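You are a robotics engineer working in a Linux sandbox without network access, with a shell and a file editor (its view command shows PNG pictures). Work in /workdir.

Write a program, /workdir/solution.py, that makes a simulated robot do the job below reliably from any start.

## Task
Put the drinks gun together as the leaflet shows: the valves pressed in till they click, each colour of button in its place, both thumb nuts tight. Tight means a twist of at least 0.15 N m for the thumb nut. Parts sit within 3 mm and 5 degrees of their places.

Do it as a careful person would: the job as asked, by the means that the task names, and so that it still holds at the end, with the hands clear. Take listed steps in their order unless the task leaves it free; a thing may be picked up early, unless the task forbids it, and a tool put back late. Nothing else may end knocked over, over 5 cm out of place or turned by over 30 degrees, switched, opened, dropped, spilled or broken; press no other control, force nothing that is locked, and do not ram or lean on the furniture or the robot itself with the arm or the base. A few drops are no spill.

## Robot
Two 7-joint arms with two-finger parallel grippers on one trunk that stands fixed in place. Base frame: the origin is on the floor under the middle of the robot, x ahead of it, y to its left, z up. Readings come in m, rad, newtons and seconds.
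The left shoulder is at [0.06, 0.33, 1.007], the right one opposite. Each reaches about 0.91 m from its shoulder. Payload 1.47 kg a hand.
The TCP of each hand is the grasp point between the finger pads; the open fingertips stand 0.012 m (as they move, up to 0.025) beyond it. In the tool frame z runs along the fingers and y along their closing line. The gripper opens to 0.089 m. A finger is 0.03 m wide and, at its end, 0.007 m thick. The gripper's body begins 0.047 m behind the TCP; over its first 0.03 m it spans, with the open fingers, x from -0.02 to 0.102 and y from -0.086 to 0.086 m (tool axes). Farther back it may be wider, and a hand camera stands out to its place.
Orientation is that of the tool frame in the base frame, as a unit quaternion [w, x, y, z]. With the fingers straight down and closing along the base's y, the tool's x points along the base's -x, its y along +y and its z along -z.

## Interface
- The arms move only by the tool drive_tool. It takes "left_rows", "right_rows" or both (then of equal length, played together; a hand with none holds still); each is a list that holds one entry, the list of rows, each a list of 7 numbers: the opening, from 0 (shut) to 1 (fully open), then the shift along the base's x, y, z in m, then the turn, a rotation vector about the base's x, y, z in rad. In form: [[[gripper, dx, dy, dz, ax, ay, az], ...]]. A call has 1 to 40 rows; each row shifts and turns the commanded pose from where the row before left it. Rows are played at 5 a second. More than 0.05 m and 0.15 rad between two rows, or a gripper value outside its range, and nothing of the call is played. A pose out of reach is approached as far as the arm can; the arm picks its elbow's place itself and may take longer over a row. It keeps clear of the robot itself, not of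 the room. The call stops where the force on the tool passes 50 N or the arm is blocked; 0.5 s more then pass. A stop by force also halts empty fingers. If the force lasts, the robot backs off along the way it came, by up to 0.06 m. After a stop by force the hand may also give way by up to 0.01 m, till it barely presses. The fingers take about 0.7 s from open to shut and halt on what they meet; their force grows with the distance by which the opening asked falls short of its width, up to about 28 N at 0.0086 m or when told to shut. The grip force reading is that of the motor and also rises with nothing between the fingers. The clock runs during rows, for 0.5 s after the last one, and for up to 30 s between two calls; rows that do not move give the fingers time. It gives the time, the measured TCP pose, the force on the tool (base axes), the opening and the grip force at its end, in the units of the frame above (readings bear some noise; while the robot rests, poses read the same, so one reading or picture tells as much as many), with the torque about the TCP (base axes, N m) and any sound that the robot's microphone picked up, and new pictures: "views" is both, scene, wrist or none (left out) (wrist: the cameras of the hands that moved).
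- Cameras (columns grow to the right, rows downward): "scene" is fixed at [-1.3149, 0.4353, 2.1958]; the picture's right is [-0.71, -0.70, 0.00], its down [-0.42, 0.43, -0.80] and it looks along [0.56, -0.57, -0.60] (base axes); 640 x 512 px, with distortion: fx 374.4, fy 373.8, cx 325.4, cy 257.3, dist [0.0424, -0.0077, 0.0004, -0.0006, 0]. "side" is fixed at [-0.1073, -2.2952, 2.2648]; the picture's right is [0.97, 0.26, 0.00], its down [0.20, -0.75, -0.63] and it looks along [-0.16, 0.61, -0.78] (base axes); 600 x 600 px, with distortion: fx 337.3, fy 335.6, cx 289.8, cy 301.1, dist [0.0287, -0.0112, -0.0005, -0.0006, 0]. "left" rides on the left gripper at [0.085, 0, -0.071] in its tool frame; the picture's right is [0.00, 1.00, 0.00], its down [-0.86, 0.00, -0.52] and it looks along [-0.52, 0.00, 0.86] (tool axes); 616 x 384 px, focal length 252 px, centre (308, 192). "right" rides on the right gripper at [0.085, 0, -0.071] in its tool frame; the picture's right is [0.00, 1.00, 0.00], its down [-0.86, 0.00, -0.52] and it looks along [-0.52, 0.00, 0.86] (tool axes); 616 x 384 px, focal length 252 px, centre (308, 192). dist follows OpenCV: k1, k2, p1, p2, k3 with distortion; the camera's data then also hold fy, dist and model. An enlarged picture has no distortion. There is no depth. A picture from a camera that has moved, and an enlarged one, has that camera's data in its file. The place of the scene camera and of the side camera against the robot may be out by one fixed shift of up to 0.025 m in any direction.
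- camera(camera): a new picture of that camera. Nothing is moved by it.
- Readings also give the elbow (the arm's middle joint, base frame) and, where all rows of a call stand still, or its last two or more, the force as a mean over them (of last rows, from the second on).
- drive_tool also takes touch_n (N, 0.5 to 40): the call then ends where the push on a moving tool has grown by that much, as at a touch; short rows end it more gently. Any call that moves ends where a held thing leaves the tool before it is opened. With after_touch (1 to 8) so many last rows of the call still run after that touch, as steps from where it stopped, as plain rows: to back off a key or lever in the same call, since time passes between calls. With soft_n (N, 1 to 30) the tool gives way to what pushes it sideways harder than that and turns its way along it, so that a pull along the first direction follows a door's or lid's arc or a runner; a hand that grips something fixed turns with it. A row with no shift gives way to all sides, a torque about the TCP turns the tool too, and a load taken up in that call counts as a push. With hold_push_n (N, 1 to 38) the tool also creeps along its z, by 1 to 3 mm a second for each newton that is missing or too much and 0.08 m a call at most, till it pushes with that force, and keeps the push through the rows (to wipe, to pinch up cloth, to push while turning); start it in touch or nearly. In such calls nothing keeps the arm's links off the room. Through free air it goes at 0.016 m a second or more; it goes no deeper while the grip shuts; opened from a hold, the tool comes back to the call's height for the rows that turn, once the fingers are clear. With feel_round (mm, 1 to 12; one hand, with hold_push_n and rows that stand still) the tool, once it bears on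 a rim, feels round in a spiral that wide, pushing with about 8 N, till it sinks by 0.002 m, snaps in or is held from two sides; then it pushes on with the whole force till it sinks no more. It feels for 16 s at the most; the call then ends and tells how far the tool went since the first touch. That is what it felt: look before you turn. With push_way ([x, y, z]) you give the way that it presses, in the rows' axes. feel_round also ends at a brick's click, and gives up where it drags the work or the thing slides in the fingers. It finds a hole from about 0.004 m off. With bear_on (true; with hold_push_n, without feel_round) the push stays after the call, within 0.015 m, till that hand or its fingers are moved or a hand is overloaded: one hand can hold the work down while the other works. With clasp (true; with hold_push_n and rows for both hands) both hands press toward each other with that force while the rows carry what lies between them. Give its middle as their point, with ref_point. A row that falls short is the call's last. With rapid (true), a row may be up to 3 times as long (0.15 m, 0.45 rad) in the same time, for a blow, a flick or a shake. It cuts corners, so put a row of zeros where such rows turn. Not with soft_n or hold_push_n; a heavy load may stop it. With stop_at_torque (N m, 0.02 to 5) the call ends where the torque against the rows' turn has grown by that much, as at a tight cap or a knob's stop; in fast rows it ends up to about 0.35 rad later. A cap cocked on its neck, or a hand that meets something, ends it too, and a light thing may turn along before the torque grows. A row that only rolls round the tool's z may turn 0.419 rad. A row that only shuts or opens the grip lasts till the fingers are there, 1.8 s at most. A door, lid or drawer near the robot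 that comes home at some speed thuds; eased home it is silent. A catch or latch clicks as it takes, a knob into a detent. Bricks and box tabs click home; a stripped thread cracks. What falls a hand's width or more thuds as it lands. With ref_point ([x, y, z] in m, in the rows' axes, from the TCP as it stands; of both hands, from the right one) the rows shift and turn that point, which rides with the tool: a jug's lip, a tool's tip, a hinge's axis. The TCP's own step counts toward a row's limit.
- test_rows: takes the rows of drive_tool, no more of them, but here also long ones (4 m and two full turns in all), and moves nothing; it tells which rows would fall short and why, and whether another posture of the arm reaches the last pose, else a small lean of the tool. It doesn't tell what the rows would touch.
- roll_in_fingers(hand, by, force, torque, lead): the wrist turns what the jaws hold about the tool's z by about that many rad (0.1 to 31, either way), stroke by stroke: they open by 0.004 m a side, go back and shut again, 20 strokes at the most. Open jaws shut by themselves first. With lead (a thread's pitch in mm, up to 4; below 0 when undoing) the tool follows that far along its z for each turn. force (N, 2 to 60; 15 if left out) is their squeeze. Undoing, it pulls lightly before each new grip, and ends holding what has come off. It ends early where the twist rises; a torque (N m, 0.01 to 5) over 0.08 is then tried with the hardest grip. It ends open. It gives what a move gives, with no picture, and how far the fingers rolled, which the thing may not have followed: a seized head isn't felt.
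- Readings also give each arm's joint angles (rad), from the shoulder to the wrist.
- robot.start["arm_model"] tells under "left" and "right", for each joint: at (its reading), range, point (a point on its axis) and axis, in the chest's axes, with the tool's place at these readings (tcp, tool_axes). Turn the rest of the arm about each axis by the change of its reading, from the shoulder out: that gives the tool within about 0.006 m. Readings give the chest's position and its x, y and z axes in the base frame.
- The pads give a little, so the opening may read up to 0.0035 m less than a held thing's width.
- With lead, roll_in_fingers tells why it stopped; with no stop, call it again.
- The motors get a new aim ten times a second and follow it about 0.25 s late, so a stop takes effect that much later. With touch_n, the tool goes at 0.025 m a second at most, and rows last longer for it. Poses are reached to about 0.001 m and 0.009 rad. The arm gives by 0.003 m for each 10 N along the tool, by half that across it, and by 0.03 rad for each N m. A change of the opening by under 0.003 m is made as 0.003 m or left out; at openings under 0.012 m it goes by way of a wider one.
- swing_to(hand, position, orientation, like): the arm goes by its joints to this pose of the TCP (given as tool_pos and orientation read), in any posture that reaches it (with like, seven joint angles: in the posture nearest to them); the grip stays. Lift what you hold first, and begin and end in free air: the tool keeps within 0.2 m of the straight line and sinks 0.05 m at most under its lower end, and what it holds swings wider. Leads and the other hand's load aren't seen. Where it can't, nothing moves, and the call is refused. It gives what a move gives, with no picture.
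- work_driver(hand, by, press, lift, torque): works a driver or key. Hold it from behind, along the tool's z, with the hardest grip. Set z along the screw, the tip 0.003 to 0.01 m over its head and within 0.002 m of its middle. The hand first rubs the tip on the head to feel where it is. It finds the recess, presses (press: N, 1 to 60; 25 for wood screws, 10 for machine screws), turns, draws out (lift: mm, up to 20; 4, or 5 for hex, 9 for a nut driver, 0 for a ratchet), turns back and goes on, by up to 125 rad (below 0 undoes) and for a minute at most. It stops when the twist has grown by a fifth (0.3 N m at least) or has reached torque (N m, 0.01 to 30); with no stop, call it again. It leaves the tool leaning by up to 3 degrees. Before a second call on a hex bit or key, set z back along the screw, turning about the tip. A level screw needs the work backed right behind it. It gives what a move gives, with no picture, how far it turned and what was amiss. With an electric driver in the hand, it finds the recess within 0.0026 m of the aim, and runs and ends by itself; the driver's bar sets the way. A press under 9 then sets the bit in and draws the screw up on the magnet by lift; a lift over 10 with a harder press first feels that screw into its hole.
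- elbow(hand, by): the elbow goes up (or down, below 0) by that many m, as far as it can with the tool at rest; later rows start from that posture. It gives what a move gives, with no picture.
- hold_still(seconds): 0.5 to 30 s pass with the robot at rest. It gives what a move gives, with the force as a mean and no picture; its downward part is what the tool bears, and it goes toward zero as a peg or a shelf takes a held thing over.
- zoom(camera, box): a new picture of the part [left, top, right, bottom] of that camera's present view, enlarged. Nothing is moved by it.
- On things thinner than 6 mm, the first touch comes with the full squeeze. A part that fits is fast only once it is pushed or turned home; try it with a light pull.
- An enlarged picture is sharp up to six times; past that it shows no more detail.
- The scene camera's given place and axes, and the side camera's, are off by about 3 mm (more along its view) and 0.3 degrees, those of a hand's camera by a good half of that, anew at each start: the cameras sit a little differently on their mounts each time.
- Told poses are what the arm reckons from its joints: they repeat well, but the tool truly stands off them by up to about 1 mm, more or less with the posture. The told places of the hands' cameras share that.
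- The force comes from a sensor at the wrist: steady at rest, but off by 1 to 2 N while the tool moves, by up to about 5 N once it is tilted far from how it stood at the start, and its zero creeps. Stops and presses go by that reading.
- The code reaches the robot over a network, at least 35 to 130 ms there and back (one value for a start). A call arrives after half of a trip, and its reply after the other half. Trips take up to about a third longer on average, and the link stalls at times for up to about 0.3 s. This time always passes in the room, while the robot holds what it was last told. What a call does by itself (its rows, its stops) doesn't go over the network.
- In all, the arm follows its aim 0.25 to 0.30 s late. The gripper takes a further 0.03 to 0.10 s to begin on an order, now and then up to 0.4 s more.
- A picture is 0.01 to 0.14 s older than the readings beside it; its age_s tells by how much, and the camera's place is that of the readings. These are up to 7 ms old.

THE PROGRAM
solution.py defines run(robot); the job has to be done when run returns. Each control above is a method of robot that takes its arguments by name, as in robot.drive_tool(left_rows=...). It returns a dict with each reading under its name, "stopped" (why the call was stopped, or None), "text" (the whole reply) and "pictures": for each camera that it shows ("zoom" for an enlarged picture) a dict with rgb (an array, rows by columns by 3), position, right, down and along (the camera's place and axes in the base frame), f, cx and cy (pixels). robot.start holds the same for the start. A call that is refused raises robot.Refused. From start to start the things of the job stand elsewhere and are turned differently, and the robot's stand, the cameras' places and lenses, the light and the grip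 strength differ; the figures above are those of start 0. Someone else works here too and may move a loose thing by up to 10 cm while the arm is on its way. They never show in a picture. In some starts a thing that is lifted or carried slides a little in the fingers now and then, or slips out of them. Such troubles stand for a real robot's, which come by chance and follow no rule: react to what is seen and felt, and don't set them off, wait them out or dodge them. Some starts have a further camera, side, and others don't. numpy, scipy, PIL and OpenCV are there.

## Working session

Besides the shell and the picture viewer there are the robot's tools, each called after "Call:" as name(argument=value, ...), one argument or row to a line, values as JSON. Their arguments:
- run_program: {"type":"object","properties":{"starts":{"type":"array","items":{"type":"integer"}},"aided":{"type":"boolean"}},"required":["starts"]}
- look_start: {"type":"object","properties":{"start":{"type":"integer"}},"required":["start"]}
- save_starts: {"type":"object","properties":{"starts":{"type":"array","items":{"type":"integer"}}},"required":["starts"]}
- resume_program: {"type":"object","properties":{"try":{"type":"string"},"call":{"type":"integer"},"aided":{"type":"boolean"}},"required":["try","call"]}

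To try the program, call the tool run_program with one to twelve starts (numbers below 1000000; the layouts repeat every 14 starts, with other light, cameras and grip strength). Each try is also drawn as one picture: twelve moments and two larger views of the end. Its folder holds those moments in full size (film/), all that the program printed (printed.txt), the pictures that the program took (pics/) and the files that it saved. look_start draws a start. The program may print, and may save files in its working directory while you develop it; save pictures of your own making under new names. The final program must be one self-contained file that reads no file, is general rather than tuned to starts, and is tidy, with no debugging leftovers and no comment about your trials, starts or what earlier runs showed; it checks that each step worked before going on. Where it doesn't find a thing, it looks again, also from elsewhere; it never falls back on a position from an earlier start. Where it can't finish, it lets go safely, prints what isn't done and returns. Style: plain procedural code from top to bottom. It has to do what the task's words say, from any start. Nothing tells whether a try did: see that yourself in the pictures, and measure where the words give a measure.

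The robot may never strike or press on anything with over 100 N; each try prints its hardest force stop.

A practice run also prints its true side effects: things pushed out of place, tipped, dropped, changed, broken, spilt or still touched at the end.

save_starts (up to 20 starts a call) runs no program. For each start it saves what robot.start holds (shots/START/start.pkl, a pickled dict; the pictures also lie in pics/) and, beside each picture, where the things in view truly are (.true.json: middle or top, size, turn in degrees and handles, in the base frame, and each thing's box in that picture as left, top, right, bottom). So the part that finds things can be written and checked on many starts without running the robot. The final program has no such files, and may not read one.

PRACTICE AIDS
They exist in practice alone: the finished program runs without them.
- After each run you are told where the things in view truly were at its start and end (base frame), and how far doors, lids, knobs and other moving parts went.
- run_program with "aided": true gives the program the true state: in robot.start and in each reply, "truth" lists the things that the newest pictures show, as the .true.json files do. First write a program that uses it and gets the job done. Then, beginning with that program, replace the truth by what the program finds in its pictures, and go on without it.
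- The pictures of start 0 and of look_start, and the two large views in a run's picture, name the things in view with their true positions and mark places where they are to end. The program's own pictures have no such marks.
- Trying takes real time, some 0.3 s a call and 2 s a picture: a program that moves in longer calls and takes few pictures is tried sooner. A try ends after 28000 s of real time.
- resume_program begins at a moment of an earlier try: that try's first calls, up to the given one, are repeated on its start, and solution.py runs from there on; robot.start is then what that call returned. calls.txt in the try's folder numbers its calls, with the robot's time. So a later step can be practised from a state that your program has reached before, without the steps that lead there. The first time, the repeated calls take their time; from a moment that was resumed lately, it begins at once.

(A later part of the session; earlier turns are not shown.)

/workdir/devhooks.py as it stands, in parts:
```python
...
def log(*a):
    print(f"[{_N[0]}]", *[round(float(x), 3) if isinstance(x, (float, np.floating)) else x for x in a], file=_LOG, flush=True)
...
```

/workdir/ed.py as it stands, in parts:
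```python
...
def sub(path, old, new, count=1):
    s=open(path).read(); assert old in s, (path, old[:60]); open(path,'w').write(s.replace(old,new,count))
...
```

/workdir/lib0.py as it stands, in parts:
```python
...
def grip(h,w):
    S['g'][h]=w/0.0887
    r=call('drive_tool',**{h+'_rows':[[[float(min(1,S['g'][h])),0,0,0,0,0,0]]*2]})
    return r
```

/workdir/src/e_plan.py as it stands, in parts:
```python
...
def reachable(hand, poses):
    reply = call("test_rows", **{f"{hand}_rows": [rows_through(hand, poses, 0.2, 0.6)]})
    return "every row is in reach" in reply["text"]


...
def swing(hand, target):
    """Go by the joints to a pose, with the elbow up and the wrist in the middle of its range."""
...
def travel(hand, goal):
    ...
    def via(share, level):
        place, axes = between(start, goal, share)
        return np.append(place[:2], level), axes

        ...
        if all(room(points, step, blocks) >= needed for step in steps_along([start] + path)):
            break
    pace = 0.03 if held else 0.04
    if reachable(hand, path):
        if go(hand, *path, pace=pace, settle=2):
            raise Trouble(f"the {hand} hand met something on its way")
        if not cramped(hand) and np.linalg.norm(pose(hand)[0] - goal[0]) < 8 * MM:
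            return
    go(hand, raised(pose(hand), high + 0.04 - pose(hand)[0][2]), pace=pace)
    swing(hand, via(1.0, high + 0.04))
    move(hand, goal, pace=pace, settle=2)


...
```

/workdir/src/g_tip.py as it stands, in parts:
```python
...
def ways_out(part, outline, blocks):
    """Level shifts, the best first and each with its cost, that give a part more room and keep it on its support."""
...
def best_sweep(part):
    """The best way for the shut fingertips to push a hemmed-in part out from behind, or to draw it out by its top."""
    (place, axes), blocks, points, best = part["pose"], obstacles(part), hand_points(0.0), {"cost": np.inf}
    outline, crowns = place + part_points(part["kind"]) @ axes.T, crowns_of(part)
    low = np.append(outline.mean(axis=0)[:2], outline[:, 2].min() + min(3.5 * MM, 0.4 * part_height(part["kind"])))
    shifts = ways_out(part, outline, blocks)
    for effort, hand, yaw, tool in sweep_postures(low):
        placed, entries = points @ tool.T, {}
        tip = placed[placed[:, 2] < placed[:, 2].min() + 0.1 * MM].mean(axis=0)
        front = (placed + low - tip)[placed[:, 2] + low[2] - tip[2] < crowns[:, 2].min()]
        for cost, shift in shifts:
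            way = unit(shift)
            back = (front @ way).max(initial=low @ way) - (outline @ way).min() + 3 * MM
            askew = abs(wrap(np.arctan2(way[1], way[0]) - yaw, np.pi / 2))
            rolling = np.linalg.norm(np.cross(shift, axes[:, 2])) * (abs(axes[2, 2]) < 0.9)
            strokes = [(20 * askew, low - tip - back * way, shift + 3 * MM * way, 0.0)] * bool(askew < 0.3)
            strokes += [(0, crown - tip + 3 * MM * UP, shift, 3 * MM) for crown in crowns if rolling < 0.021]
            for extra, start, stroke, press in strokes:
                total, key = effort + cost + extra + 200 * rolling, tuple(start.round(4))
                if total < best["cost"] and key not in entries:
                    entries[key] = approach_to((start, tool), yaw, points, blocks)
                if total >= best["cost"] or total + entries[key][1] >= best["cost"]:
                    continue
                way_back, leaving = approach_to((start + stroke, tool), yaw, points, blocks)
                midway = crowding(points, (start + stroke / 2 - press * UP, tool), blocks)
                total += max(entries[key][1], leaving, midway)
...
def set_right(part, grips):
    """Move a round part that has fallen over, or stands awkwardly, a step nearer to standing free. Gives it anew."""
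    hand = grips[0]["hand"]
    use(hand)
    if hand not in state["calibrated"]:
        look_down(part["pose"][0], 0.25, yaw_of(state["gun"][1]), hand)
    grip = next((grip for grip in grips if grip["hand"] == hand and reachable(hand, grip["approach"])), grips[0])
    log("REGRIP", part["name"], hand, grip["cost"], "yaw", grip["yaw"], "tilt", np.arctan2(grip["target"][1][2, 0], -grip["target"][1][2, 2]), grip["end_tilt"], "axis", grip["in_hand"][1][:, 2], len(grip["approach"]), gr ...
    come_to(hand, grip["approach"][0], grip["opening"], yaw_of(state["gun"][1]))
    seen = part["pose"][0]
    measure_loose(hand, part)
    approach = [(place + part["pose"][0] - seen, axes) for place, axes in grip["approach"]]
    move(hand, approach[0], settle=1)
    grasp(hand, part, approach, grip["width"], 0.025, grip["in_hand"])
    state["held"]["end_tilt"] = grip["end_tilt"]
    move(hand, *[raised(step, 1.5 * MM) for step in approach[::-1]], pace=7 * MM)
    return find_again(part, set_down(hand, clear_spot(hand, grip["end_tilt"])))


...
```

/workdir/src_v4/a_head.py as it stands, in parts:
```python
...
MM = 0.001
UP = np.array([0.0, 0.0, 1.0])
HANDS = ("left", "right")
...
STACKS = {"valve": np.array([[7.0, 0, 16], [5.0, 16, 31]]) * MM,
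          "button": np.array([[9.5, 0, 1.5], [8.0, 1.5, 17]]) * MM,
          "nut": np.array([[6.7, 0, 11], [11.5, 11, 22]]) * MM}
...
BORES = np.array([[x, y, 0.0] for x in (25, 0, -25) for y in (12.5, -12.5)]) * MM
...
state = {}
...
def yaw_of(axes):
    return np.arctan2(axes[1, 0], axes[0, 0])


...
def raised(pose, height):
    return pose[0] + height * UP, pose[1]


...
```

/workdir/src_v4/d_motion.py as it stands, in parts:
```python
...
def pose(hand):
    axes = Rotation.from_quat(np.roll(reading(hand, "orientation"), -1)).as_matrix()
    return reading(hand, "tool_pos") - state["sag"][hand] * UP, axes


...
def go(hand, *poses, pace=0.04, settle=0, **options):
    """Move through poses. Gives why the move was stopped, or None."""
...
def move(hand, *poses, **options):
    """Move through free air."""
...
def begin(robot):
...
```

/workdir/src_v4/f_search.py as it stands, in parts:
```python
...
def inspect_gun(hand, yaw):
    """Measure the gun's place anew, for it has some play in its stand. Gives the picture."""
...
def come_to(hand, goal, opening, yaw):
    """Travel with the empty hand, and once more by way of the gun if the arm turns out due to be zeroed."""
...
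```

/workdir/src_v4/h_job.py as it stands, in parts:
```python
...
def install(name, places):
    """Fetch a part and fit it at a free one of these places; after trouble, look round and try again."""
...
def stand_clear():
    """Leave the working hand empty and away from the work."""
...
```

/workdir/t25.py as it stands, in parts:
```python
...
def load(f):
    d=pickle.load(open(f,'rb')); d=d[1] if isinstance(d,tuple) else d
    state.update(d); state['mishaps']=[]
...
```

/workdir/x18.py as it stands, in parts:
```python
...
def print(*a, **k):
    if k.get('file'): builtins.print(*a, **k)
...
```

```bash
cd /workdir && cat x18.py | tail -70; cat build.py; cat L; cat S; sed -n 1,110p src/a_head.py
```

```text
_rng = np.random.default_rng()
import builtins
def print(*a, **k):
    if k.get('file'): builtins.print(*a, **k)
def _rel(p): return np.round((p - state['gun'][0]) @ state['gun'][1] / MM)
def _drop(part):
    kind = part['kind']; best = None
    for hand in HANDS:
        for a in np.radians(np.arange(-60, 61, 15)):
            style = (0.0, 0, 0, 0); ang = bearing(hand, part['pose'][0]) + a - yaw_of(part['pose'][1])
            pick = pick_pose(part, ang, style)
            c = pose_cost(hand, pick, hand_points(GRIPS[kind]['take']), obstacles(part)) + _rng.random()
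            if best is None or c < best[0]: best = c, dict(hand=hand, pick=pick, pick_turn=ang, style=style, yaw=yaw_of(state['gun'][1]))
    if not np.isfinite(best[0]): return False
    plan = best[1]; hand = plan['hand']; use(hand)
    if hand not in state['calibrated']: inspect_gun(hand, plan['yaw'])
    take(part, plan)
    offset, turned = state['held']['in_hand']; pts = np.vstack([hand_points(state['held']['width'] + 5 * MM), load_points()])
    s = 1 if hand == 'left' else -1
    for _ in range(3000):
        x = _rng.uniform(-140, -72) if _rng.random() < 0.65 else _rng.uniform(-35, 45)
        spot = on_gun(np.array([x, s * _rng.uniform(14, 36), -69 + _rng.uniform(13, 24)]) * MM)
        yaw = yaw_of(state['gun'][1]) - s * _rng.uniform(0.2, 1.7)
        axes = leaning(yaw, _rng.uniform(0.9, 1.2)); target = spot - axes @ middle_of(kind, offset, turned), axes
        if reach_cost(hand, target) > 4: continue
        path, cost = approach_to(target, yaw, pts, obstacles())
        if cost < 12: break
    else:
        raise Trouble('no drop pose')
    travel(hand, path[0]); go(hand, *path[1:], pace=8 * MM, touch_n=6)
    w = state['held']['width']; state['held'] = None
    set_jaws(hand, w + 5 * MM); go(hand, *path[::-1], pace=8 * MM)
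    log('DROP', part['name'], _rel(spot)); return True
def run(robot):
    steps = [("valve", [bore]) for bore in BORES] + [("retainer", [np.zeros(3)])]
    steps += [(f"{colour} button", [bore]) for colour, bore in zip(LEAFLET_COLOURS, BORES)]
    steps += [("face plate", [np.zeros(3)]), ("nut", STUDS), ("nut", STUDS)]
    begin(robot)
    state["wanted"] = [name for name, _ in steps]
    find_gun(); state["gun"] = raised(state["gun"], feel_handle(state["working"])); survey_kit(); checkpoint("b0")
    names = ['nut', 'valve'] + [c + ' button' for c in _rng.permutation(LEAFLET_COLOURS)[:3]] + ['nut']
    for name in names:
        parts = [p for p in state['loose'] if p['name'] == name and 'sure' not in p and not p.get('used')]
        if not parts: continue
        try:
            if not _drop(parts[0]): continue
        except Trouble as t:
            log('SKIP', t); back_off(); take_stock(); continue
        kind, first, fails = kind_of(name), None, 0
        for attempt in range(5):
            try:
                if attempt: back_off()
                take_stock(); snapshot()
                part = loose_part(name)
                if first is None: first = _rel(middle_of(kind, *part['pose'])), np.round(part['pose'][1][:, 2] @ state['gun'][1], 1)
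                n0 = _N[0]; _pk.dump({k: v for k, v in state.items() if k not in ('robot', 'first_views')}, open(f'case{n0}.pkl', 'wb'))
                plan = fetch(part, [(STUDS[1] if kind == 'nut' else BORES[4]) + SEAT_HEIGHTS[kind] * UP])
                held = state['held']; spot = set_down(plan['hand'], clear_spot(plan['hand'], plan['tilt']))
                state['loose'].append(dict(kind=kind, name=name, used=True, pose=(np.append(spot[:2], table_height()), np.eye(3))))
                builtins.print('OK', name, *first, attempt); log('RECOVERED', name); break
            except Trouble as t:
                log('TROUBLE', name, t); fails += 'no hand' in str(t) or 'nowhere' in str(t)
                if fails > 0: attempt = 4
                if attempt == 4:
                    builtins.print('FAILED', name, first, t, _N[0]); log('FAILED', name); back_off()
                    for p in state['loose']:
                        if p['name'] == name and 'sure' in p: del p['sure']; p['used'] = True
                    if missing(name): state['wanted'].remove(name)
                    break
    stand_clear()
import sys, glob
src=''.join(open(f).read() for f in sorted(glob.glob('src/*.py')))
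if sys.argv[1]=='final':
    src=''.join(l for l in src.splitlines(True) if '#DEV' not in l)
else:
    src+=open('devhooks.py').read()
    if sys.argv[1]!='dev': src+=''.join(open(a).read() for a in sys.argv[1:])
open('solution.py','w').write(src)
compile(src,'solution.py','exec')
#!/bin/bash
# L [run dir] : compact log
R=${1:-$(ls -d /workdir/runs/* | tail -1)}
sed -E 's/ j \[[^]]*\]//; s/  +/ /g' $R/log.txt
#!/bin/bash
# S rundir... : stray summary
for r in "$@"; do echo == $r; ./L $r | grep -E "DROP|TROUBLE|REGRIP|SWEEP|locate|FAILED" | awk '!/locate/ || $(NF-3)>0.38' | sed -E 's/(locate [a-z ]+)\[[^]]*\] /\1/' | cut -c1-150; done
"""Put the drinks gun together: valves, retainer plate, buttons, face plate, thumb nuts.

The hands work leaning forward with the camera on the upper side, so that it looks
straight down. Every part is measured just before it is taken, again in the fingers,
and once more in its place. Lengths are in metres, angles in radians.
"""
import contextlib
import itertools

import cv2
import numpy as np
from scipy.ndimage import maximum_filter
from scipy.spatial.transform import Rotation

MM = 0.001
UP = np.array([0.0, 0.0, 1.0])
HANDS = ("left", "right")

# The hand and its camera, in the tool frame.
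FULL_OPENING = 0.0887
CAMERA_PLACE = np.array([0.085, 0.0, -0.071])
CAMERA_AXES = np.array([[0.0, 1.0, 0.0], [-0.8563, 0.0, -0.5164], [-0.5164, 0.0, 0.8563]])
JOINT_STIFFNESS = np.array([1150.0, 1150, 770, 770, 770, 615, 615])
TOOL_GIVE = np.array([0.15, 0.15, 0.3]) * MM
EASY_POSTURE = np.array([0.0, -0.3, 0.0, 2.1, 0.0, 1.0, 0.0])

# The kit. Round parts are stacks of (radius, bottom, top). The gun's frame has its origin in
# the middle of its top face, x from the handle to the far stud and y to the left.
USUAL_TABLE_HEIGHT = 0.73
GUN_HEIGHT = 73.5 * MM
GUN_BLOCKS = np.array([  # middle x and y, half length and width, top, bottom
    [0, 0, 63, 28, 0, -25], [-118, 0, 56, 17, -2, -28], [-191, 0, 17, 11, -4, -26], [22, 0, 12, 12, -25, -58],
    [58, 0, 10, 35, -14, -74], [-54, 0, 14, 35, -14, -74], [-150, 0, 7, 18, -28, -74], [-47, 0, 118, 41, -69, -74],
    *[[x, y, 4, 4, -66, -74] for x in (0, -110) for y in (-32, 32)]]) * MM
HANDLE_TOP = np.array([-110.0, 0, -2]) * MM
STACKS = {"valve": np.array([[7.0, 0, 16], [5.0, 16, 31]]) * MM,
          "button": np.array([[9.5, 0, 1.5], [8.0, 1.5, 17]]) * MM,
          "nut": np.array([[6.7, 0, 11], [11.5, 11, 22]]) * MM}
RINGS = {"valve": np.array([[6.0, 0], [7, 5], [7, 11]]) * MM,  # further circles that show: radius, height
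         "button": np.array([[5.7, 0]]) * MM, "nut": np.array([[3.3, 0]]) * MM}
PLATES = {"retainer": {"thickness": 5 * MM, "hole": 5.9 * MM, "feet": 0.0},
          "face plate": {"thickness": 10 * MM, "hole": 9.0 * MM, "feet": 5 * MM}}
PLATE_HALF = np.array([62.0, 27.0]) * MM
REST_HEIGHT = 12 * MM
REST_BLOCKS = np.array([[38, 5, 39, 12], [-38, 5, 39, 12], [0, 38, 5, 4]]) * MM  # middle x, half length and width, top
VALVE_IN_RACK = 4 * MM
BORES = np.array([[x, y, 0.0] for x in (25, 0, -25) for y in (12.5, -12.5)]) * MM
LEAFLET_COLOURS = ("red", "yellow", "green", "orange", "white", "blue")
PART_COLOURS = {"valve": ("white",), "button": LEAFLET_COLOURS, "nut": ("yellow", "orange")}
TINTS = {  # hue and its spread, least and most saturation, brightness in the shade; all against the table's grey
    "valve": (46, 20, 0.08, 0.25, 0.8), "nut": (40, 14, 0.6, 1, 0.25),
    "red button": (350, 20, 0.4, 1, 0.25), "yellow button": (53, 21, 0.5, 1, 0.4),
    "green button": (128, 52, 0.35, 1, 0.2), "orange button": (21, 11, 0.6, 1, 0.4),
    "white button": (0, 180, 0, 0.12, 1.4), "blue button": (235, 50, 0.4, 1, 0.2)}
STUDS = np.array([[51.0, 0, 0], [-51.0, 0, 0]]) * MM
STUD_HEIGHT = 25 * MM
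SEAT_HEIGHTS = {"valve": -15.5 * MM, "retainer": 0.0, "button": 7 * MM, "face plate": 5 * MM, "nut": 15.5 * MM}

# How each part is held: how high over its foot the pads' lowest corners lie and how far behind
# its middle, its width there, and the openings for taking it and for letting it go.
GRIPS = {kind: dict(zip(("height", "behind", "width", "take", "release"), np.array(values) * MM))
         for kind, values in {"valve": (18.5, 2, 10, 24, 14), "button": (8, 1, 16, 29, 20),
                              "nut": (12, 1, 23, 36, 29), "retainer": (-3, 4, 54, 62, 60),
                              "face plate": (-2, 4, 54, 62, 60)}.items()}

# How each part goes in, as heights over its seat: where it first meets the gun, how far down the fingers
# take it, where it is well in and where it will do on a second go; then the pushes (N) that it may need.
ENTRIES = {kind: dict(zip(("rim", "deepest", "well in", "will do"), np.array(heights) * MM), pushes=pushes)
           for kind, heights, pushes in (("valve", (15.5, 6, 8.5, 12.5), (8, 13, 17, 20)),
                                         ("retainer", (25, 4, 11, 11), (2, 3, 4)),
                                         ("button", (8.5, 2, 5, 5), (4, 7, 12)),
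                                         ("face plate", (20, 2, 11, 11), (3, 4, 4, 5, 6)),
                                         ("nut", (9.5, 4, 7.5, 7.5), (3,)))}
NUT_STROKE = 0.8
TILTS = (-0.35, -0.2, 0.0, 0.25, 0.5, 0.75, 0.95, 1.1, 1.2)

# Where the cameras look the table over: x and y of the place under the camera, its height, and the
# y and the span of the picture's middle. The last two of the usual views look under the gun.
USUAL_VIEWS = ((-0.015, -0.125, 0.3, -0.125, 0.27), (-0.195, -0.125, 0.3, -0.125, 0.27), (-0.03, -0.18, 0.19, 0, 0.17),
               (-0.03, 0.18, 0.19, 0, 0.17), (-0.195, 0.125, 0.3, 0.125, 0.27), (-0.015, 0.125, 0.3, 0.125, 0.27))
FURTHER_VIEWS = ((0.06, 0.25, 0.3, 0.25, 0.3), (-0.14, 0.25, 0.3, 0.25, 0.3), (-0.2, 0, 0.25, 0, 0.3),
                 (0.08, 0, 0.3, 0, 0.3), (0.06, -0.25, 0.3, -0.25, 0.3), (-0.14, -0.25, 0.3, -0.25, 0.3))

state = {}


class Trouble(Exception):
    """A step did not work out; the caller looks again and tries anew."""


# ---------------------------------------------------------------- geometry

def turn(vector):
    return Rotation.from_rotvec(vector).as_matrix()


def about_z(angle):
    return turn(UP * angle)


def heading(yaw):
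    return np.array([np.cos(yaw), np.sin(yaw), 0.0])


def yaw_of(axes):
    return np.arctan2(axes[1, 0], axes[0, 0])


def wrap(angle, period=2 * np.pi):
    return (angle + period / 2) % period - period / 2
```

```bash
cd /workdir && ./L runs/035_start1 | awk '/^\[16[0-9]\]|^\[17[0-5]\]|^16[0-9] |^17[0-5] /' | cut -c1-260; echo; ./L runs/035_start1 | sed -n 1,6p | cut -c1-200
```

```text
[160] locate orange button [622.67 -68.79 737.58] [620.9 -71. 738.82] [-0. -0. -1.] 0.716 gap -1.216 False
[161] TRUTH
[161] SWEEP orange button left 22.116 [14.14 14.14 0. ] 0.003 yaw 0.0 0.0 2 2
[162] test ['every row is in reach', "{'every row is in reach': ''}"]
[163] drive l 8 t 243.3 [620.9 -72.1 816.6] F [0.04, -0.55, -0.04] M [0.03, 0.04, 0.01] w 0.0 22.7 
[164] drive l 9 {'touch_n': 4} t 245.7 [621. -71.7 776.4] F [0.1, 0.1, -0.2] M [0.0, 0.02, 0.02] w 0.0 23.2 
[165] drive l 5 {'touch_n': 2.0} t 247.4 [621. -72.1 772.9] F [-0.1, 0.0, 0.7] M [0.01, -0.01, 0.02] w 0.0 21.6 stopped in row 5 (left hand): touch
[166] drive l 6 {'touch_n': 7} t 249.3 [635.5 -57.3 772.7] F [-0.2, 0.1, 0.6] M [0.02, -0.01, 0.02] w 0.0 22.7 
[167] drive l 7 t 251.3 [636.1 -58.2 816.1] F [0.0, -0.3, -0.1] M [0.05, 0.0, 0.01] w 0.0 22.4 
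[168] test ['every row is in reach', "{'every row is in reach': ''}"]
[169] drive l 7 t 253.7 [559. -58.7 865.4] F [0.02, -0.07, 0.29] M [0.04, 0.01, 0.03] w 88.8 0.2 
[171] test ['every row is in reach', "{'every row is in reach': ''}"]
[172] drive l 6 t 255.9 [ 559.3 -188.4 825.2] F [0.61, -1.06, -0.05] M [0.08, 0.02, 0.07] w 88.8 0.1 
[173] locate orange button [635.5 -57.3 740.03] [622.29 -69.23 738.64] [-0. 0. -1.] 0.664 gap -1.72 False
[173] SWEEP orange button left 21.616 [14.14 14.14 0. ] 0.003 yaw -0.262 0.0 2 2
[174] test ['every row is in reach', "{'every row is in reach': ''}"]
[175] drive l 8 t 273.7 [622.5 -70.6 815.9] F [-0.04, -0.16, -0.09] M [0.04, 0.0, 0.01] w 0.0 22.5 

[1] swing l 0 t 3.2 [ 360.4 379.3 1037.3] F [0.1, -0.6, 0.1] M [0.07, 0.02, 0.04] w 88.8 0.1 
[2] swing r 0 t 6.4 [ 359.4 -379.7 1036.9] F [0.3, -0.1, 0.0] M [-0.01, 0.01, 0.01] w 88.8 0.0 
[3] test ['every row is in reach', "{'every row is in reach': ''}"]
[4] drive l 14 t 10.0 [593.7 -18.3 968.8] F [0.33, -1.14, -0.08] M [0.04, 0.01, 0.03] w 88.8 0.1 
[5] mount left [ 84.77 0.3 -71.35] 0.712
[6] patterns [(0.74, array([0.76, 0.01, 0.8 ])), (0.74, array([0.76, 0.01, 0.8 ])), (0.35, array([0.77, 0.03, 0.8 ])), (0.32, array([0.74, 0.03, 0.8 ])), (0.31, array([ 0.74, -0.07, 0.8 ])), (0.3, arr
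```

```bash
cd /workdir && ./L runs/035_start13 | awk '/^\[1(0[5-9]|1[0-5])\]|^1(0[5-9]|1[0-5]) /' | cut -c1-300; sed -n 1,200p src/f_search.py
```

```text
[105] test ['every row is in reach', "{'every row is in reach': ''}"]
[106] drive l 6 t 149.1 [349.3 289.4 827. ] F [-0.29, -0.24, 0.21] M [0.06, 0.02, 0.01] w 88.4 0.1 
[107] locate nut [466.29 271.55 741.25] [468.01 269.96 741.27] [-0.96 -0.27 -0.01] 0.516 gap -0.416 False
[108] test ['every row is in reach', "{'every row is in reach': ''}"]
[108] REGRIP nut left 1.077 yaw 0.274 tilt 1.2 -0.35 axis [-0.37 -0. -0.93] 2 0.023 0.036
[109] test ['every row is in reach', "{'every row is in reach': ''}"]
[110] drive l 12 t 156.7 [448.5 263.8 798.3] F [-0.02, -0.56, -0.19] M [0.07, 0.02, 0.05] w 36.0 0.0 
[111] drive l 4 t 158.3 [448.3 263. 954.4] F [-0.2, -0.5, 0.1] M [0.08, 0.02, 0.05] w 36.0 0.0 
[111] TROUBLE nut swing_to was refused: it found no way there; nothing moved
[112] drive l 6 t 160.3 [447.9 262.7 999.4] F [-0.1, -0.3, 0.0] M [0.07, 0.02, 0.02] w 36.0 0.1 
[113] test ['every row is in reach', "{'every row is in reach': ''}"]
[114] drive l 9 t 162.9 [542.5 384.3 926.4] F [0.26, 0.04, -0.16] M [0.03, 0.03, 0.02] w 88.4 0.1 


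# ---------------------------------------------------------------- looking round

def look_down(point, height, yaw, hand=None):
    """Bring a camera with open fingers over a point, so that it looks straight down. Gives the hand."""
    options = []
    for candidate, back, swivel, higher in itertools.product([hand] if hand else HANDS, (0.05, 0.09, 0.14),
                                                             (0, 0.4, -0.4), (0, 0.04, 0.08)):
        axes = leaning(yaw + swivel, 0.54 + (back - 0.05) / height)
        target = point - back * heading(yaw + swivel) + (height + higher) * UP - axes @ CAMERA_PLACE, axes
        cost = 30 * back + 5 * abs(swivel) + 15 * higher + 3 * (candidate != state["working"])
        cost += reach_cost(candidate, target)
        if np.isfinite(cost) and (state["gun"] is None or room(hand_points(FULL_OPENING), target, obstacles()) > 0.015):
            options.append((cost, candidate, target))
    for _, hand, target in sorted(options, key=lambda option: option[0])[:16:3]:
        use(hand)
        state["jaws"][hand] = FULL_OPENING
        try:
            travel(hand, target)
        except Trouble:
            continue
        if hand not in state["calibrated"]:
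            calibrate_camera(hand)
        return hand
    raise Trouble("a place to look at is out of reach")


def gun_at(place, yaw):
    """Take a near look at a hole pattern. Gives the gun's pose if that is what it is."""
    yaw = wrap(yaw - np.arctan2(place[1], place[0]), np.pi) + np.arctan2(place[1], place[0])
    hand = look_down(place, 0.22, yaw)
    pic = look(hand, place, 0.22)
    model = in_view(pic, moved(work_model(), place, about_z(yaw)))
    shift, rotation, support = fit_edges([(pic, model)], place, [slide(axis, 9 * MM) for axis in np.eye(3)]
                                         + [spin(UP, 0.05)], step=1.2 * MM)
    place, axes = place + shift, rotation @ about_z(yaw)
    ends = [np.median(colours_at(pic, disc(place + way * 0.085 * axes[:, 0], 0.01))) for way in (-1, 1)]
    log("gun_at", place / MM, np.degrees(yaw_of(axes)), support, np.array(ends))  #DEV
    if support < 0.55 or min(ends) > 0.8:
        return None
    return place, axes @ about_z(np.pi * np.argmin(ends))


def find_gun():
    """Search the space before the robot for the gun's six bores, first where the hands point."""
    middle = pose("left")[0] + pose("right")[0]
    ahead = np.arctan2(middle[1], middle[0])
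    for hand in HANDS:
        park(hand)
    for swivel, distance in itertools.product((0, 0.5, -0.5, 1.0, -1.0), (0.68, 0.5)):
        point = distance * heading(ahead + swivel) + (USUAL_TABLE_HEIGHT + GUN_HEIGHT) * UP
        pic = look(look_down(point, 0.27, ahead + swivel))
        patterns = hole_patterns(pic, point[2], 7.8 * MM)
        log("patterns", [(round(s, 2), np.round(p, 3)) for s, p, _ in patterns])  #DEV
        for _, place, yaw in [pattern for pattern in patterns if pattern[0] > 0.4][:2]:
            state["gun"] = gun_at(place, yaw)
            if state["gun"] is not None:
                return
    raise Trouble("the gun was not found")


def feel_handle(hand):
    """Touch the gun's handle with the shut fingertips. Gives how much higher it is felt than it was thought."""
    target = corner_pose(on_gun(HANDLE_TOP), yaw_of(state["gun"][1]), 0.66, 0.0)
    state["jaws"][hand] = 0.0
    travel(hand, raised(target, 0.06))
    move(hand, raised(target, 9 * MM), settle=1)
    touched = feel_down(hand, 18 * MM)
    error = pose(hand)[0][2] - target[0][2] - 0.4 * MM
    state["zeroed"][hand] = reading(hand, "joint angles")[0]
    log("gun height", hand, state["gun"][0][2] / MM, error / MM, state["sag"][hand] / MM)  #DEV
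    lift(hand, 0.05, pace=0.025)
    if not touched or error > 7 * MM:
        raise Trouble("the gun's handle is not where it was seen")
    return error


def swung_round(hand):
    """Whether an arm is due to be zeroed: the heights that it reads shift a little when its shoulder swings round."""
    return hand not in state["zeroed"] or abs(wrap(reading(hand, "joint angles")[0] - state["zeroed"][hand])) > 1.3


def inspect_gun(hand, yaw):
    """Measure the gun's place anew, for it has some play in its stand. Gives the picture."""
    place, axes = state["gun"]
    look_down(place + 0.025 * heading(yaw), 0.19, yaw, hand)
    if swung_round(hand):
        with contextlib.suppress(Trouble):
            error = feel_handle(hand)
            state["sag"][hand], state["aim"][hand] = state["sag"][hand] + error, raised(state["aim"][hand], -error)
        look_down(place + 0.025 * heading(yaw), 0.19, yaw, hand)
        state["zeroed"][hand] = reading(hand, "joint angles")[0]
    pic = look(hand, place, 0.15)
    freedoms = level_slides(4 * MM) + [spin(UP, 0.02)] * all(kind == "valve" for kind, _ in state["built"])
    shift, rotation, support = fit_edges([(pic, in_view(pic, moved(work_model(), place, axes)))], place, freedoms)
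    log("gun", shift / MM, yaw_of(rotation), support, (place + shift) / MM)  #DEV
    if support > 0.4:
        state["gun"], state["seen_from"] = (place + shift, rotation @ axes), (hand, yaw)
    return pic


def come_to(hand, goal, opening, yaw):
    """Travel with the empty hand, and once more by way of the gun if the arm turns out due to be zeroed."""
    state["jaws"][hand] = opening
    travel(hand, goal)
    if swung_round(hand):
        with contextlib.suppress(Trouble):
            inspect_gun(hand, yaw)
        state["jaws"][hand] = opening
        travel(hand, goal)


def look_over(views):
    """Pictures of the table from some viewpoints, each with the first one that was taken from there."""
    pairs = []
    for view in views:
        x, y, height, aim, span = view
        first = state["first_views"].get(view, {})
        try:
            hand = look_down(on_gun([x, y, -GUN_HEIGHT]), height, yaw_of(state["gun"][1]), first.get("hand"))
        except Trouble:
            continue
        pic = look(hand, on_gun([x, aim, -GUN_HEIGHT]), span)
        pairs.append((pic, state["first_views"].setdefault(view, pic)))
    return pairs


def known_parts():
    """The kind and pose of each part that is known to be loose or built in."""
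    return ([(part["kind"], *part["pose"]) for part in state["loose"]]
            + [(kind, on_gun(seat), state["gun"][1]) for kind, seat in state["built"]])


def missing(name):
    return state["wanted"].count(name) > sum(part["name"] == name for part in state["loose"])


def note_laid_out(part):
    """Add a part of the kit as it is laid out to the loose ones, with the rest that it lies on."""
    kind, (place, axes), fixtures = part["kind"], part["pose"], state["fixtures"]
    state["fixtures"] = {}
    taken = gaps(place[None], solid(obstacles()[1:])).min() < 4 * MM
    state["fixtures"] = fixtures
    in_rack = "rack" in fixtures and gaps(place[None], np.array(fixtures["rack"])).min() < 0
    if taken or not missing(part["name"]) or (in_rack and kind != "valve"):
        return
    if kind in PLATES:
        place[2] = table_height() + REST_HEIGHT
        fixtures[kind] = [block(place + axes @ [x, 0, 0], yaw_of(axes), half, table_height() + top)
                          for x, *half, top in REST_BLOCKS]
    elif "rack" in fixtures and not in_rack:
        place[2] = table_height()
    state["loose"].append(part)


def survey_kit():
    """Find the parts as they are laid out on both sides of the gun."""
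    pics = [pic for pic, _ in look_over(USUAL_VIEWS) if pic["eye"][2] > table_height() + 0.28]
    racks = [rack for pic in pics for rack in racks_in(pic)]
    if racks:
        state["fixtures"]["rack"] = [max(racks, key=lambda rack: rack[3] * rack[4])]
    found = [part for pic in pics for part in plates_in(pic) + round_parts_in(pic)]
    for part in sorted(found, key=lambda part: (part["kind"] not in PLATES, -part["support"])):
        note_laid_out(part)
    log("loose", *[f"{p['name'][:6]}{np.round(p['pose'][0] / MM)}{p['support']:.2f}" for p in state["loose"]])  #DEV
```

```bash
cd /workdir && cat devhooks.py; cat t25.py; cat ed.py; ls runs/034_start61 shots | head -60; tail -5 runs/034_start61/calls.txt | cut -c1-200; cat runs/034_start61/printed.txt
```

```text
# ---- dev hooks
import pickle as _pk, re as _re, time as _time
np.set_printoptions(precision=2, suppress=True, linewidth=200)
_N = [0]; _T = [None]; _LOG = open('log.txt', 'w')
def log(*a):
    print(f"[{_N[0]}]", *[round(float(x), 3) if isinstance(x, (float, np.floating)) else x for x in a], file=_LOG, flush=True)
def trace(control, arguments, reply):
    _N[0] += 1
    if 'truth' in reply: _T[0] = reply['truth']
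    if control in ('zoom', 'camera'): return
    hands = [h for h in HANDS if h + '_rows' in arguments or arguments.get('hand') == h] or (list(HANDS) if control == 'hold_still' else [])
    extra = [l for l in reply['text'].split('\n') if not _re.match(r'(clock|left_|right_|chest|(left|right) joints allow)', l)]
    opts = {k: v for k, v in arguments.items() if not k.endswith('_rows') and k not in ('hand','like','position','orientation')}
    extra = [l for l in extra if not l.startswith('stops so far')]
    newkeys = [k for k in reply if not _re.match(r'(clock|left|right|chest|text|stopped|pictures|truth|stops|heard)', k)]
    if newkeys: extra.append(str({k: reply[k] for k in newkeys}))
    if control == 'test_rows':
        log('  test', extra); return
    for h in hands:
        log(' ', control[:5], h[0], len(arguments.get(h + '_rows', [[]])[0]), opts or '', 't', reply['clock'], np.array(reply[h + '_tool_pos']) * 1000, 'F', reply.get(h + '_mean force', reply[h + '_contact_force']), 'M', reply[h + '_moment'], 'w', round(reply[h + '_opening'] * 1000, 1), reply[h + '_gripper_force'], 'j', np.array(reply[h + '_joint angles']), _re.sub(r'; the commanded pose now.*got','',' | '.join(extra)).replace('the force on the tool changed by as much as was asked','touch'))
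def keep(pic):
    d = {k: v for k, v in pic.items() if k != 'rgb'}
    d['png'] = cv2.imencode('.png', pic['rgb'].astype(np.uint8))[1]
    d['state'] = {k: v for k, v in state.items() if k not in ('robot', 'reading', 'first_views')}
    pic['n'] = d['n'] = _N[0]; d['truth'] = _T[0]
    _pk.dump(d, open(f'p{_N[0]:04d}.pkl', 'wb'))

def checkpoint(name):
    log('CHECKPOINT', name)
    _pk.dump((_N[0], {k: v for k, v in state.items() if k != 'robot' and (k != 'first_views' or name == 'b0')}), open(f'cp_{name}.pkl', 'wb'))
def restore(robot, run, name):
    n, d = _pk.load(open(f'/workdir/runs/{run}/cp_{name}.pkl', 'rb')); _N[0] = n
    state.update(d); state['robot'] = robot
    state['first_views'] = _pk.load(open(f'/workdir/runs/{run}/cp_b0.pkl', 'rb'))[1]['first_views']
E3 = np.eye(3)
def restore_at(robot, run, name, n, **jaws):
    restore(robot, run, name); _N[0] = n; state['reading'] = robot.start
    for h in HANDS: state['aim'][h] = pose(h)
    state['jaws'].update(jaws)
def snapshot():
    r = state['robot'].camera(camera='side' if 'side' in state['robot'].start['pictures'] else 'scene'); _N[0] += 1
    if 'truth' in r:
        log('TRUTH', *[f"{t['name'][:6]}{t['centre']}t{t['tilt']}y{t['yaw']}" for t in r['truth']])
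from dev import *
import sys,time
log=lambda *a: None
def load(f):
    d=pickle.load(open(f,'rb')); d=d[1] if isinstance(d,tuple) else d
    state.update(d); state['mishaps']=[]
def rel(p): return (p-state['gun'][0])@state['gun'][1]/MM
def lying(kind,x,y,yaw,level):
    tilt={'button':np.pi/2+0.095,'valve':np.pi/2,'nut':np.pi/2-0.41}[kind]
    axes=state['gun'][1]@tipped(yaw,tilt)
    place=on_gun([x*MM,y*MM,0])-middle_of(kind,0,axes)
    place[2]+=level-(place+part_points(kind)@axes.T)[:,2].min()
    return place,axes
def decide(part):
    grips=best_grips(part); least=min([np.inf]+[g['cost'] for g in grips])
    sweep=best_sweep(part) if least>22 else None
    if sweep and sweep['cost']<least: return 'sweep',sweep
    if grips: return 'grip',grips[0]
    return None,None
def cases():
    for f in []:
        load(f'runs/{f}.pkl')
        for p in state['loose']:
            if 'sure' in p: yield f,p
    load('runs/033_start47/cp_b12.pkl')
    state['loose']=[p for p in state['loose'] if p['name']!='blue button']
    p={'kind':'button','name':'blue button','pose':lying('button',-135,-20,np.radians(-118),table_height()+4.5*MM)}
    state['loose'].append(p); yield '61',p
if __name__=='__main__':
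    for f,p in cases():
        t=time.time(); k,a=decide(p)
        print(f,p['name'],rel(middle_of(p['kind'],*p['pose'])),p['pose'][1][:,2],k,a and round(a['cost'],1),(a['out'][0][0]-a['in'][-1][0])/MM if k=='sweep' else '',round(time.time()-t,1))
import re
def sub(path, old, new, count=1):
    s=open(path).read(); assert old in s, (path, old[:60]); open(path,'w').write(s.replace(old,new,count))
def block(path, name, new):
    s=open(path).read()
    m=re.search(r'^def '+name+r'\(.*?(?=^def |^# -----|\Z)', s, re.S|re.M); assert m,(path,name)
    tail='\n\n\n' if m.end()<len(s) else '\n'
    open(path,'w').write(s[:m.start()]+(new.strip('\n')+tail if new else '')+s[m.end():])
runs/034_start61:
calls.txt
film
film.png
pics
printed.txt
solution.py

shots:
0
1
10
11
12
13
2
3
4
5
6
7
8
9
533 803.6 s test_rows
534 805.6 s drive_tool
535 805.6 s zoom
536 837.4 s drive_tool
537 840.4 s swing_to
blue button: the part slipped out of the fingers
blue button: no hand has the room and the reach to take it and put it in
blue button: no hand has the room and the reach to take it and put it in
blue button: no hand has the room and the reach to take it and put it in
blue button: no hand has the room and the reach to take it and put it in
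blue button: no hand has the room and the reach to take it and put it in
blue button: no hand has the room and the reach to take it and put it in
blue button: no hand has the room and the reach to take it and put it in
blue button: no hand has the room and the reach to take it and put it in
Stopped: the blue button could not be fitted. Not done: blue button, face plate, nut, nut.
```

```bash
cd /workdir && python3 - <<'E'
from ed import *
sub('src/e_plan.py','''    go(hand, raised(pose(hand), high + 0.04 - pose(hand)[0][2]), pace=pace)
    swing(hand, via(1.0, high + 0.04))
    move(hand, goal, pace=pace, settle=2)
''','''    over = via(1.0, high + 0.04)
    go(hand, raised(pose(hand), over[0][2] - pose(hand)[0][2]), pace=pace)
    try:
        swing(hand, over)
    except Trouble:
        if not reachable(hand, [over, goal]):
            raise
    move(hand, over, goal, pace=pace, settle=2)
''')
sub('src/g_tip.py','''            strokes += [(0, crown - tip + 3 * MM * UP, shift, 3 * MM) for crown in crowns if rolling < 0.021]
''','''            strokes += [(slippery, crown - tip + 3 * MM * UP, shift, 3 * MM) for crown in crowns if rolling < 0.021]
''')
sub('src/g_tip.py','''    shifts = ways_out(part, outline, blocks)
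''','''    shifts, slippery = ways_out(part, outline, blocks), 12 * (part["kind"] in STACKS)
''')
sub('src/g_tip.py','''    come_to(hand, grip["approach"][0], grip["opening"], yaw_of(state["gun"][1]))
    seen = part["pose"][0]
''','''    state["mishaps"].append(grip["target"])
    come_to(hand, grip["approach"][0], grip["opening"], yaw_of(state["gun"][1]))
    seen, _ = part["pose"][0], state["mishaps"].pop()
''')
E
grep -n "" runs/034_start61/calls.txt | awk 'NR>215 && NR<300' | tr '\n' ';' | cut -c1-3000; ls runs/034_start61/pics | tail -5; ls shots/5
```

```text
216:216 257.1 s drive_tool;217:217 258.5 s drive_tool;218:218 259.6 s drive_tool;219:219 259.8 s test_rows;220:220 261.1 s drive_tool;221:221 261.2 s zoom;222:222 261.8 s test_rows;223:223 261.9 s test_rows;224:224 264.3 s drive_tool;225:225 264.4 s zoom;226:226 264.6 s test_rows;227:227 266.5 s drive_tool;228:228 266.6 s zoom;229:229 267.9 s drive_tool;230:230 270.1 s drive_tool;231:231 271.6 s drive_tool;232:232 273.6 s drive_tool;233:233 273.8 s test_rows;234:234 276.4 s drive_tool;235:235 276.4 s zoom;236:236 277.8 s drive_tool;237:237 281.9 s drive_tool;238:238 282.9 s drive_tool;239:239 284.3 s drive_tool;240:240 285.5 s drive_tool;241:241 286.4 s drive_tool;242:242 289.0 s drive_tool;243:243 290.3 s drive_tool;244:244 290.5 s test_rows;245:245 291.8 s drive_tool;246:246 291.9 s zoom;247:247 292.3 s test_rows;248:248 292.4 s test_rows;249:249 294.8 s drive_tool;250:250 294.8 s zoom;251:251 295.9 s drive_tool;252:252 298.1 s drive_tool;253:253 299.2 s drive_tool;254:254 301.2 s drive_tool;255:255 301.5 s test_rows;256:256 304.6 s drive_tool;257:257 304.7 s zoom;258:258 306.0 s drive_tool;259:259 308.2 s drive_tool;260:260 309.1 s drive_tool;261:261 310.5 s drive_tool;262:262 310.6 s test_rows;263:263 312.0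 s drive_tool;264:264 312.1 s zoom;265:265 312.4 s test_rows;266:266 312.5 s test_rows;267:267 314.9 s drive_tool;268:268 314.9 s zoom;269:269 316.0 s drive_tool;270:270 318.2 s drive_tool;271:271 319.2 s drive_tool;272:272 321.1 s drive_tool;273:273 321.2 s test_rows;274:274 323.6 s drive_tool;275:275 323.6 s zoom;276:276 324.9 s drive_tool;277:277 325.9 s drive_tool;278:278 328.1 s drive_tool;279:279 329.2 s drive_tool;280:280 330.6 s drive_tool;281:281 330.7 s test_rows;282:282 332.3 s drive_tool;283:283 332.3 s zoom;284:284 332.8 s test_rows;285:285 332.9 s test_rows;286:286 335.7 s drive_tool;287:287 335.7 s zoom;288:288 336.8 s drive_tool;289:289 339.0 s drive_tool;290:290 339.9 s drive_tool;291:291 341.9 s drive_tool;292:292 342.0 s test_rows;293:293 344.6 s drive_tool;294:294 344.6 s zoom;295:295 345.9 s drive_tool;296:296 346.9 s drive_tool;297:297 348.8 s drive_tool;298:298 349.8 s drive_tool;299:299 351.2 s drive_tool;
581_zoom.png
584_zoom.json
584_zoom.png
587_zoom.json
587_zoom.png
pics
start.pkl
```

Call:
save_starts(
  starts=[61],
)

```text
shots/61: start.pkl, pics/000_scene.true.json, pics/000_right.true.json, pics/000_left.true.json, pics/000_side.true.json
```

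```bash
cd /workdir && cat > x19.py <<'E'


def run(robot):
    class P:
        start = _pk.load(open('/workdir/shots/61/start.pkl', 'rb'))
    old = _pk.load(open('/workdir/runs/033_start47/cp_b12.pkl', 'rb'))[1]
    begin(P); state['robot'] = robot; state['reading'] = robot.start
    for h in HANDS: state['aim'][h] = pose(h)
    for k in ('gun', 'built', 'fixtures', 'wanted'): state[k] = old[k]
    state['loose'] = [p for p in old['loose'] if p['name'] != 'blue button']
    log(state['wanted'], [p['name'] for p in state['loose']])
    state['working'] = 'right'
    inspect_gun('right', yaw_of(state['gun'][1]))
    try:
        install('blue button', [BORES[5]])
    except Trouble as t:
        print('stopped', t)
    stand_clear()
E
python3 build.py x19.py && python3 -c "
import pickle
d=pickle.load(open('runs/033_start47/cp_b12.pkl','rb'))[1]; print(d['wanted'], d['gun'][0], [(p['name'],p['pose'][0]) for p in d['loose']])"
```

```text
['blue button', 'face plate', 'nut', 'nut'] [0.75373456 0.01399353 0.80342608] [('face plate', array([ 0.74528558, -0.11273077,  0.74192608])), ('nut', array([ 0.70408193, -0.18554178,  0.72992608])), ('blue button', array([ 0.69934372, -0.03995568,  0.72992608])), ('nut', array([0.74823206, 0.20814219, 0.72992608]))]
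```

Call:
resume_program(
  try="034_start61",
  call=537,
)

```text
start 61: the program ran to its end; ended at 1291 s after 228 calls; force stops 0; side effects: none; picture: runs/037_start61/film.png
truly, at the start (base frame, m): red button middle [0.539, -0.062, 0.738], turned -67.0 degrees; yellow button middle [0.656, -0.143, 0.738], turned -73.0 degrees; green button middle [0.589, -0.084, 0.738], turned -102.0 degrees; orange button middle [0.524, -0.146, 0.738], turned -122.0 degrees; white button middle [0.651, -0.094, 0.738], turned -73.0 degrees; blue button middle [0.7, -0.04, 0.738], turned -95.0 degrees; retainer plate middle [0.718, 0.123, 0.744], turned -103.0 degrees; face plate middle [0.746, -0.113, 0.747], turned -90.0 degrees; valve cartridge middle [0.569, 0.199, 0.749], turned -102.0 degrees; valve cartridge middle [0.56, 0.158, 0.749], turned -102.0 degrees; valve cartridge middle [0.551, 0.116, 0.749], turned -102.0 degrees; valve cartridge middle [0.61, 0.19, 0.749], turned -102.0 degrees; valve cartridge middle [0.601, 0.149, 0.749], turned -102.0 degrees; valve cartridge middle [0.592, 0.108, 0.749], turned -102.0 degrees; thumb nut middle [0.749, 0.207, 0.741], turned -89.0 degrees; thumb nut middle [0.705, -0.186, 0.741], turned -100.0 degrees
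truly, at the end (base frame, m): red button middle [0.779, 0.028, 0.82], turned -89.0 degrees; yellow button middle [0.779, 0.003, 0.819], turned -93.0 degrees; green button middle [0.755, 0.028, 0.819], turned -95.0 degrees; orange button middle [0.754, 0.002, 0.819], turned -89.0 degrees; white button middle [0.73, 0.028, 0.819], turned -86.0 degrees; blue button middle [0.622, -0.001, 0.744], turned -34.0 degrees; retainer plate middle [0.754, 0.015, 0.806], turned -90.0 degrees; face plate middle [0.746, -0.113, 0.747], turned -90.0 degrees; valve cartridge middle [0.78, 0.028, 0.804], turned -116.0 degrees; valve cartridge middle [0.78, 0.003, 0.803], turned -117.0 degrees; valve cartridge middle [0.755, 0.028, 0.803], turned -103.0 degrees; valve cartridge middle [0.754, 0.003, 0.803], turned -131.0 degrees; valve cartridge middle [0.729, 0.028, 0.803], turned -102.0 degrees; valve cartridge middle [0.729, 0.003, 0.803], turned -117.0 degrees; thumb nut middle [0.749, 0.207, 0.741], turned -89.0 degrees; thumb nut middle [0.705, -0.186, 0.741], turned -100.0 degrees
blue button: it did not stay where it was put
blue button: no hand has the room and the reach to take it and put it in
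blue button: no hand has the room and the reach to take it and put it in
blue button: no hand has the room and the reach to take it and put it in
blue button: no hand has the room and the reach to take it and put it in
blue button: no hand has the room and the reach to take it and put it in
blue button: no hand has the room and the reach to take it and put it in
blue button: no hand has the room and the reach to take it and put it in
blue button: no hand has the room and the reach to take it and put it in
stopped the blue button could not be fitted
```

```bash
cd /workdir && ./S runs/037_start61 | head -30; ./L runs/037_start61 | grep -A14 SWEEP | cut -c1-220 | head -40
```

```text
== runs/037_start61
[35] locate blue button [620.44 -2.55 740.19] [-0.41 -0.91 -0.1 ] 0.468 gap -2.498 False
[36] SWEEP blue button right 67.887 [-11.65 -43.47 0. ] 0.003 yaw -0.301 0.268 3 2
[60] TROUBLE blue button it did not stay where it was put
[85] locate blue button [621.37 -1.15 744.16] [-0.39 -0.91 -0.13] 0.455 gap 0.703 False
[86] TROUBLE blue button no hand has the room and the reach to take it and put it in
[106] TROUBLE blue button no hand has the room and the reach to take it and put it in
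[126] TROUBLE blue button no hand has the room and the reach to take it and put it in
[146] TROUBLE blue button no hand has the room and the reach to take it and put it in
[166] TROUBLE blue button no hand has the room and the reach to take it and put it in
[186] TROUBLE blue button no hand has the room and the reach to take it and put it in
[206] TROUBLE blue button no hand has the room and the reach to take it and put it in
[226] TROUBLE blue button no hand has the room and the reach to take it and put it in
[36] SWEEP blue button right 67.887 [-11.65 -43.47 0. ] 0.003 yaw -0.301 0.268 3 2
[37] test ['every row is in reach', "{'every row is in reach': ''}"]
[38] drive r 9 t 904.8 [602.5 -59.8 818.8] F [-0.25, 1.27, 0.66] M [-0.15, 0.01, -0.12] w 0.0 22.6 
[39] test ['every row is in reach', "{'every row is in reach': ''}"]
[40] drive r 9 t 907.3 [692.5 14.7 889.5] F [-0.46, 0.73, 0.22] M [-0.1, -0.07, -0.05] w 88.8 0.0 
[41] test ['every row is in reach', "{'every row is in reach': ''}"]
[42] drive r 4 t 908.7 [640.9 14. 890.3] F [-1.33, 0.51, 0.55] M [-0.1, -0.05, -0.06] w 0.0 21.4 
[43] drive r 3 t 909.9 [641. 14.7 839.1] F [-0.9, 0.7, 0.3] M [-0.1, -0.07, -0.07] w 0.0 21.2 
[44] drive r 13 {'touch_n': 3.0} t 912.3 [640.6 14.9 830.2] F [-1.0, 0.8, 1.0] M [-0.1, -0.1, -0.06] w 0.0 21.4 stopped in row 9 (right hand): touch
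[44] gun height right 803.426 -0.5 0.5
[45] drive r 3 t 913.5 [640.3 14.5 879.6] F [-0.7, 0.9, 0.5] M [-0.12, -0.03, -0.08] w 0.0 21.0 
[46] test ['every row is in reach', "{'every row is in reach': ''}"]
[47] drive r 4 t 915.0 [692.7 14.8 888.7] F [-0.46, 1.01, 0.11] M [-0.11, -0.1, -0.06] w 88.8 0.0 
[48] gun [-0.08 -0.49 0. ] 0.0 0.603 [753.69 14.98 803.43]
[49] test ['every row is in reach', "{'every row is in reach': ''}"]
```

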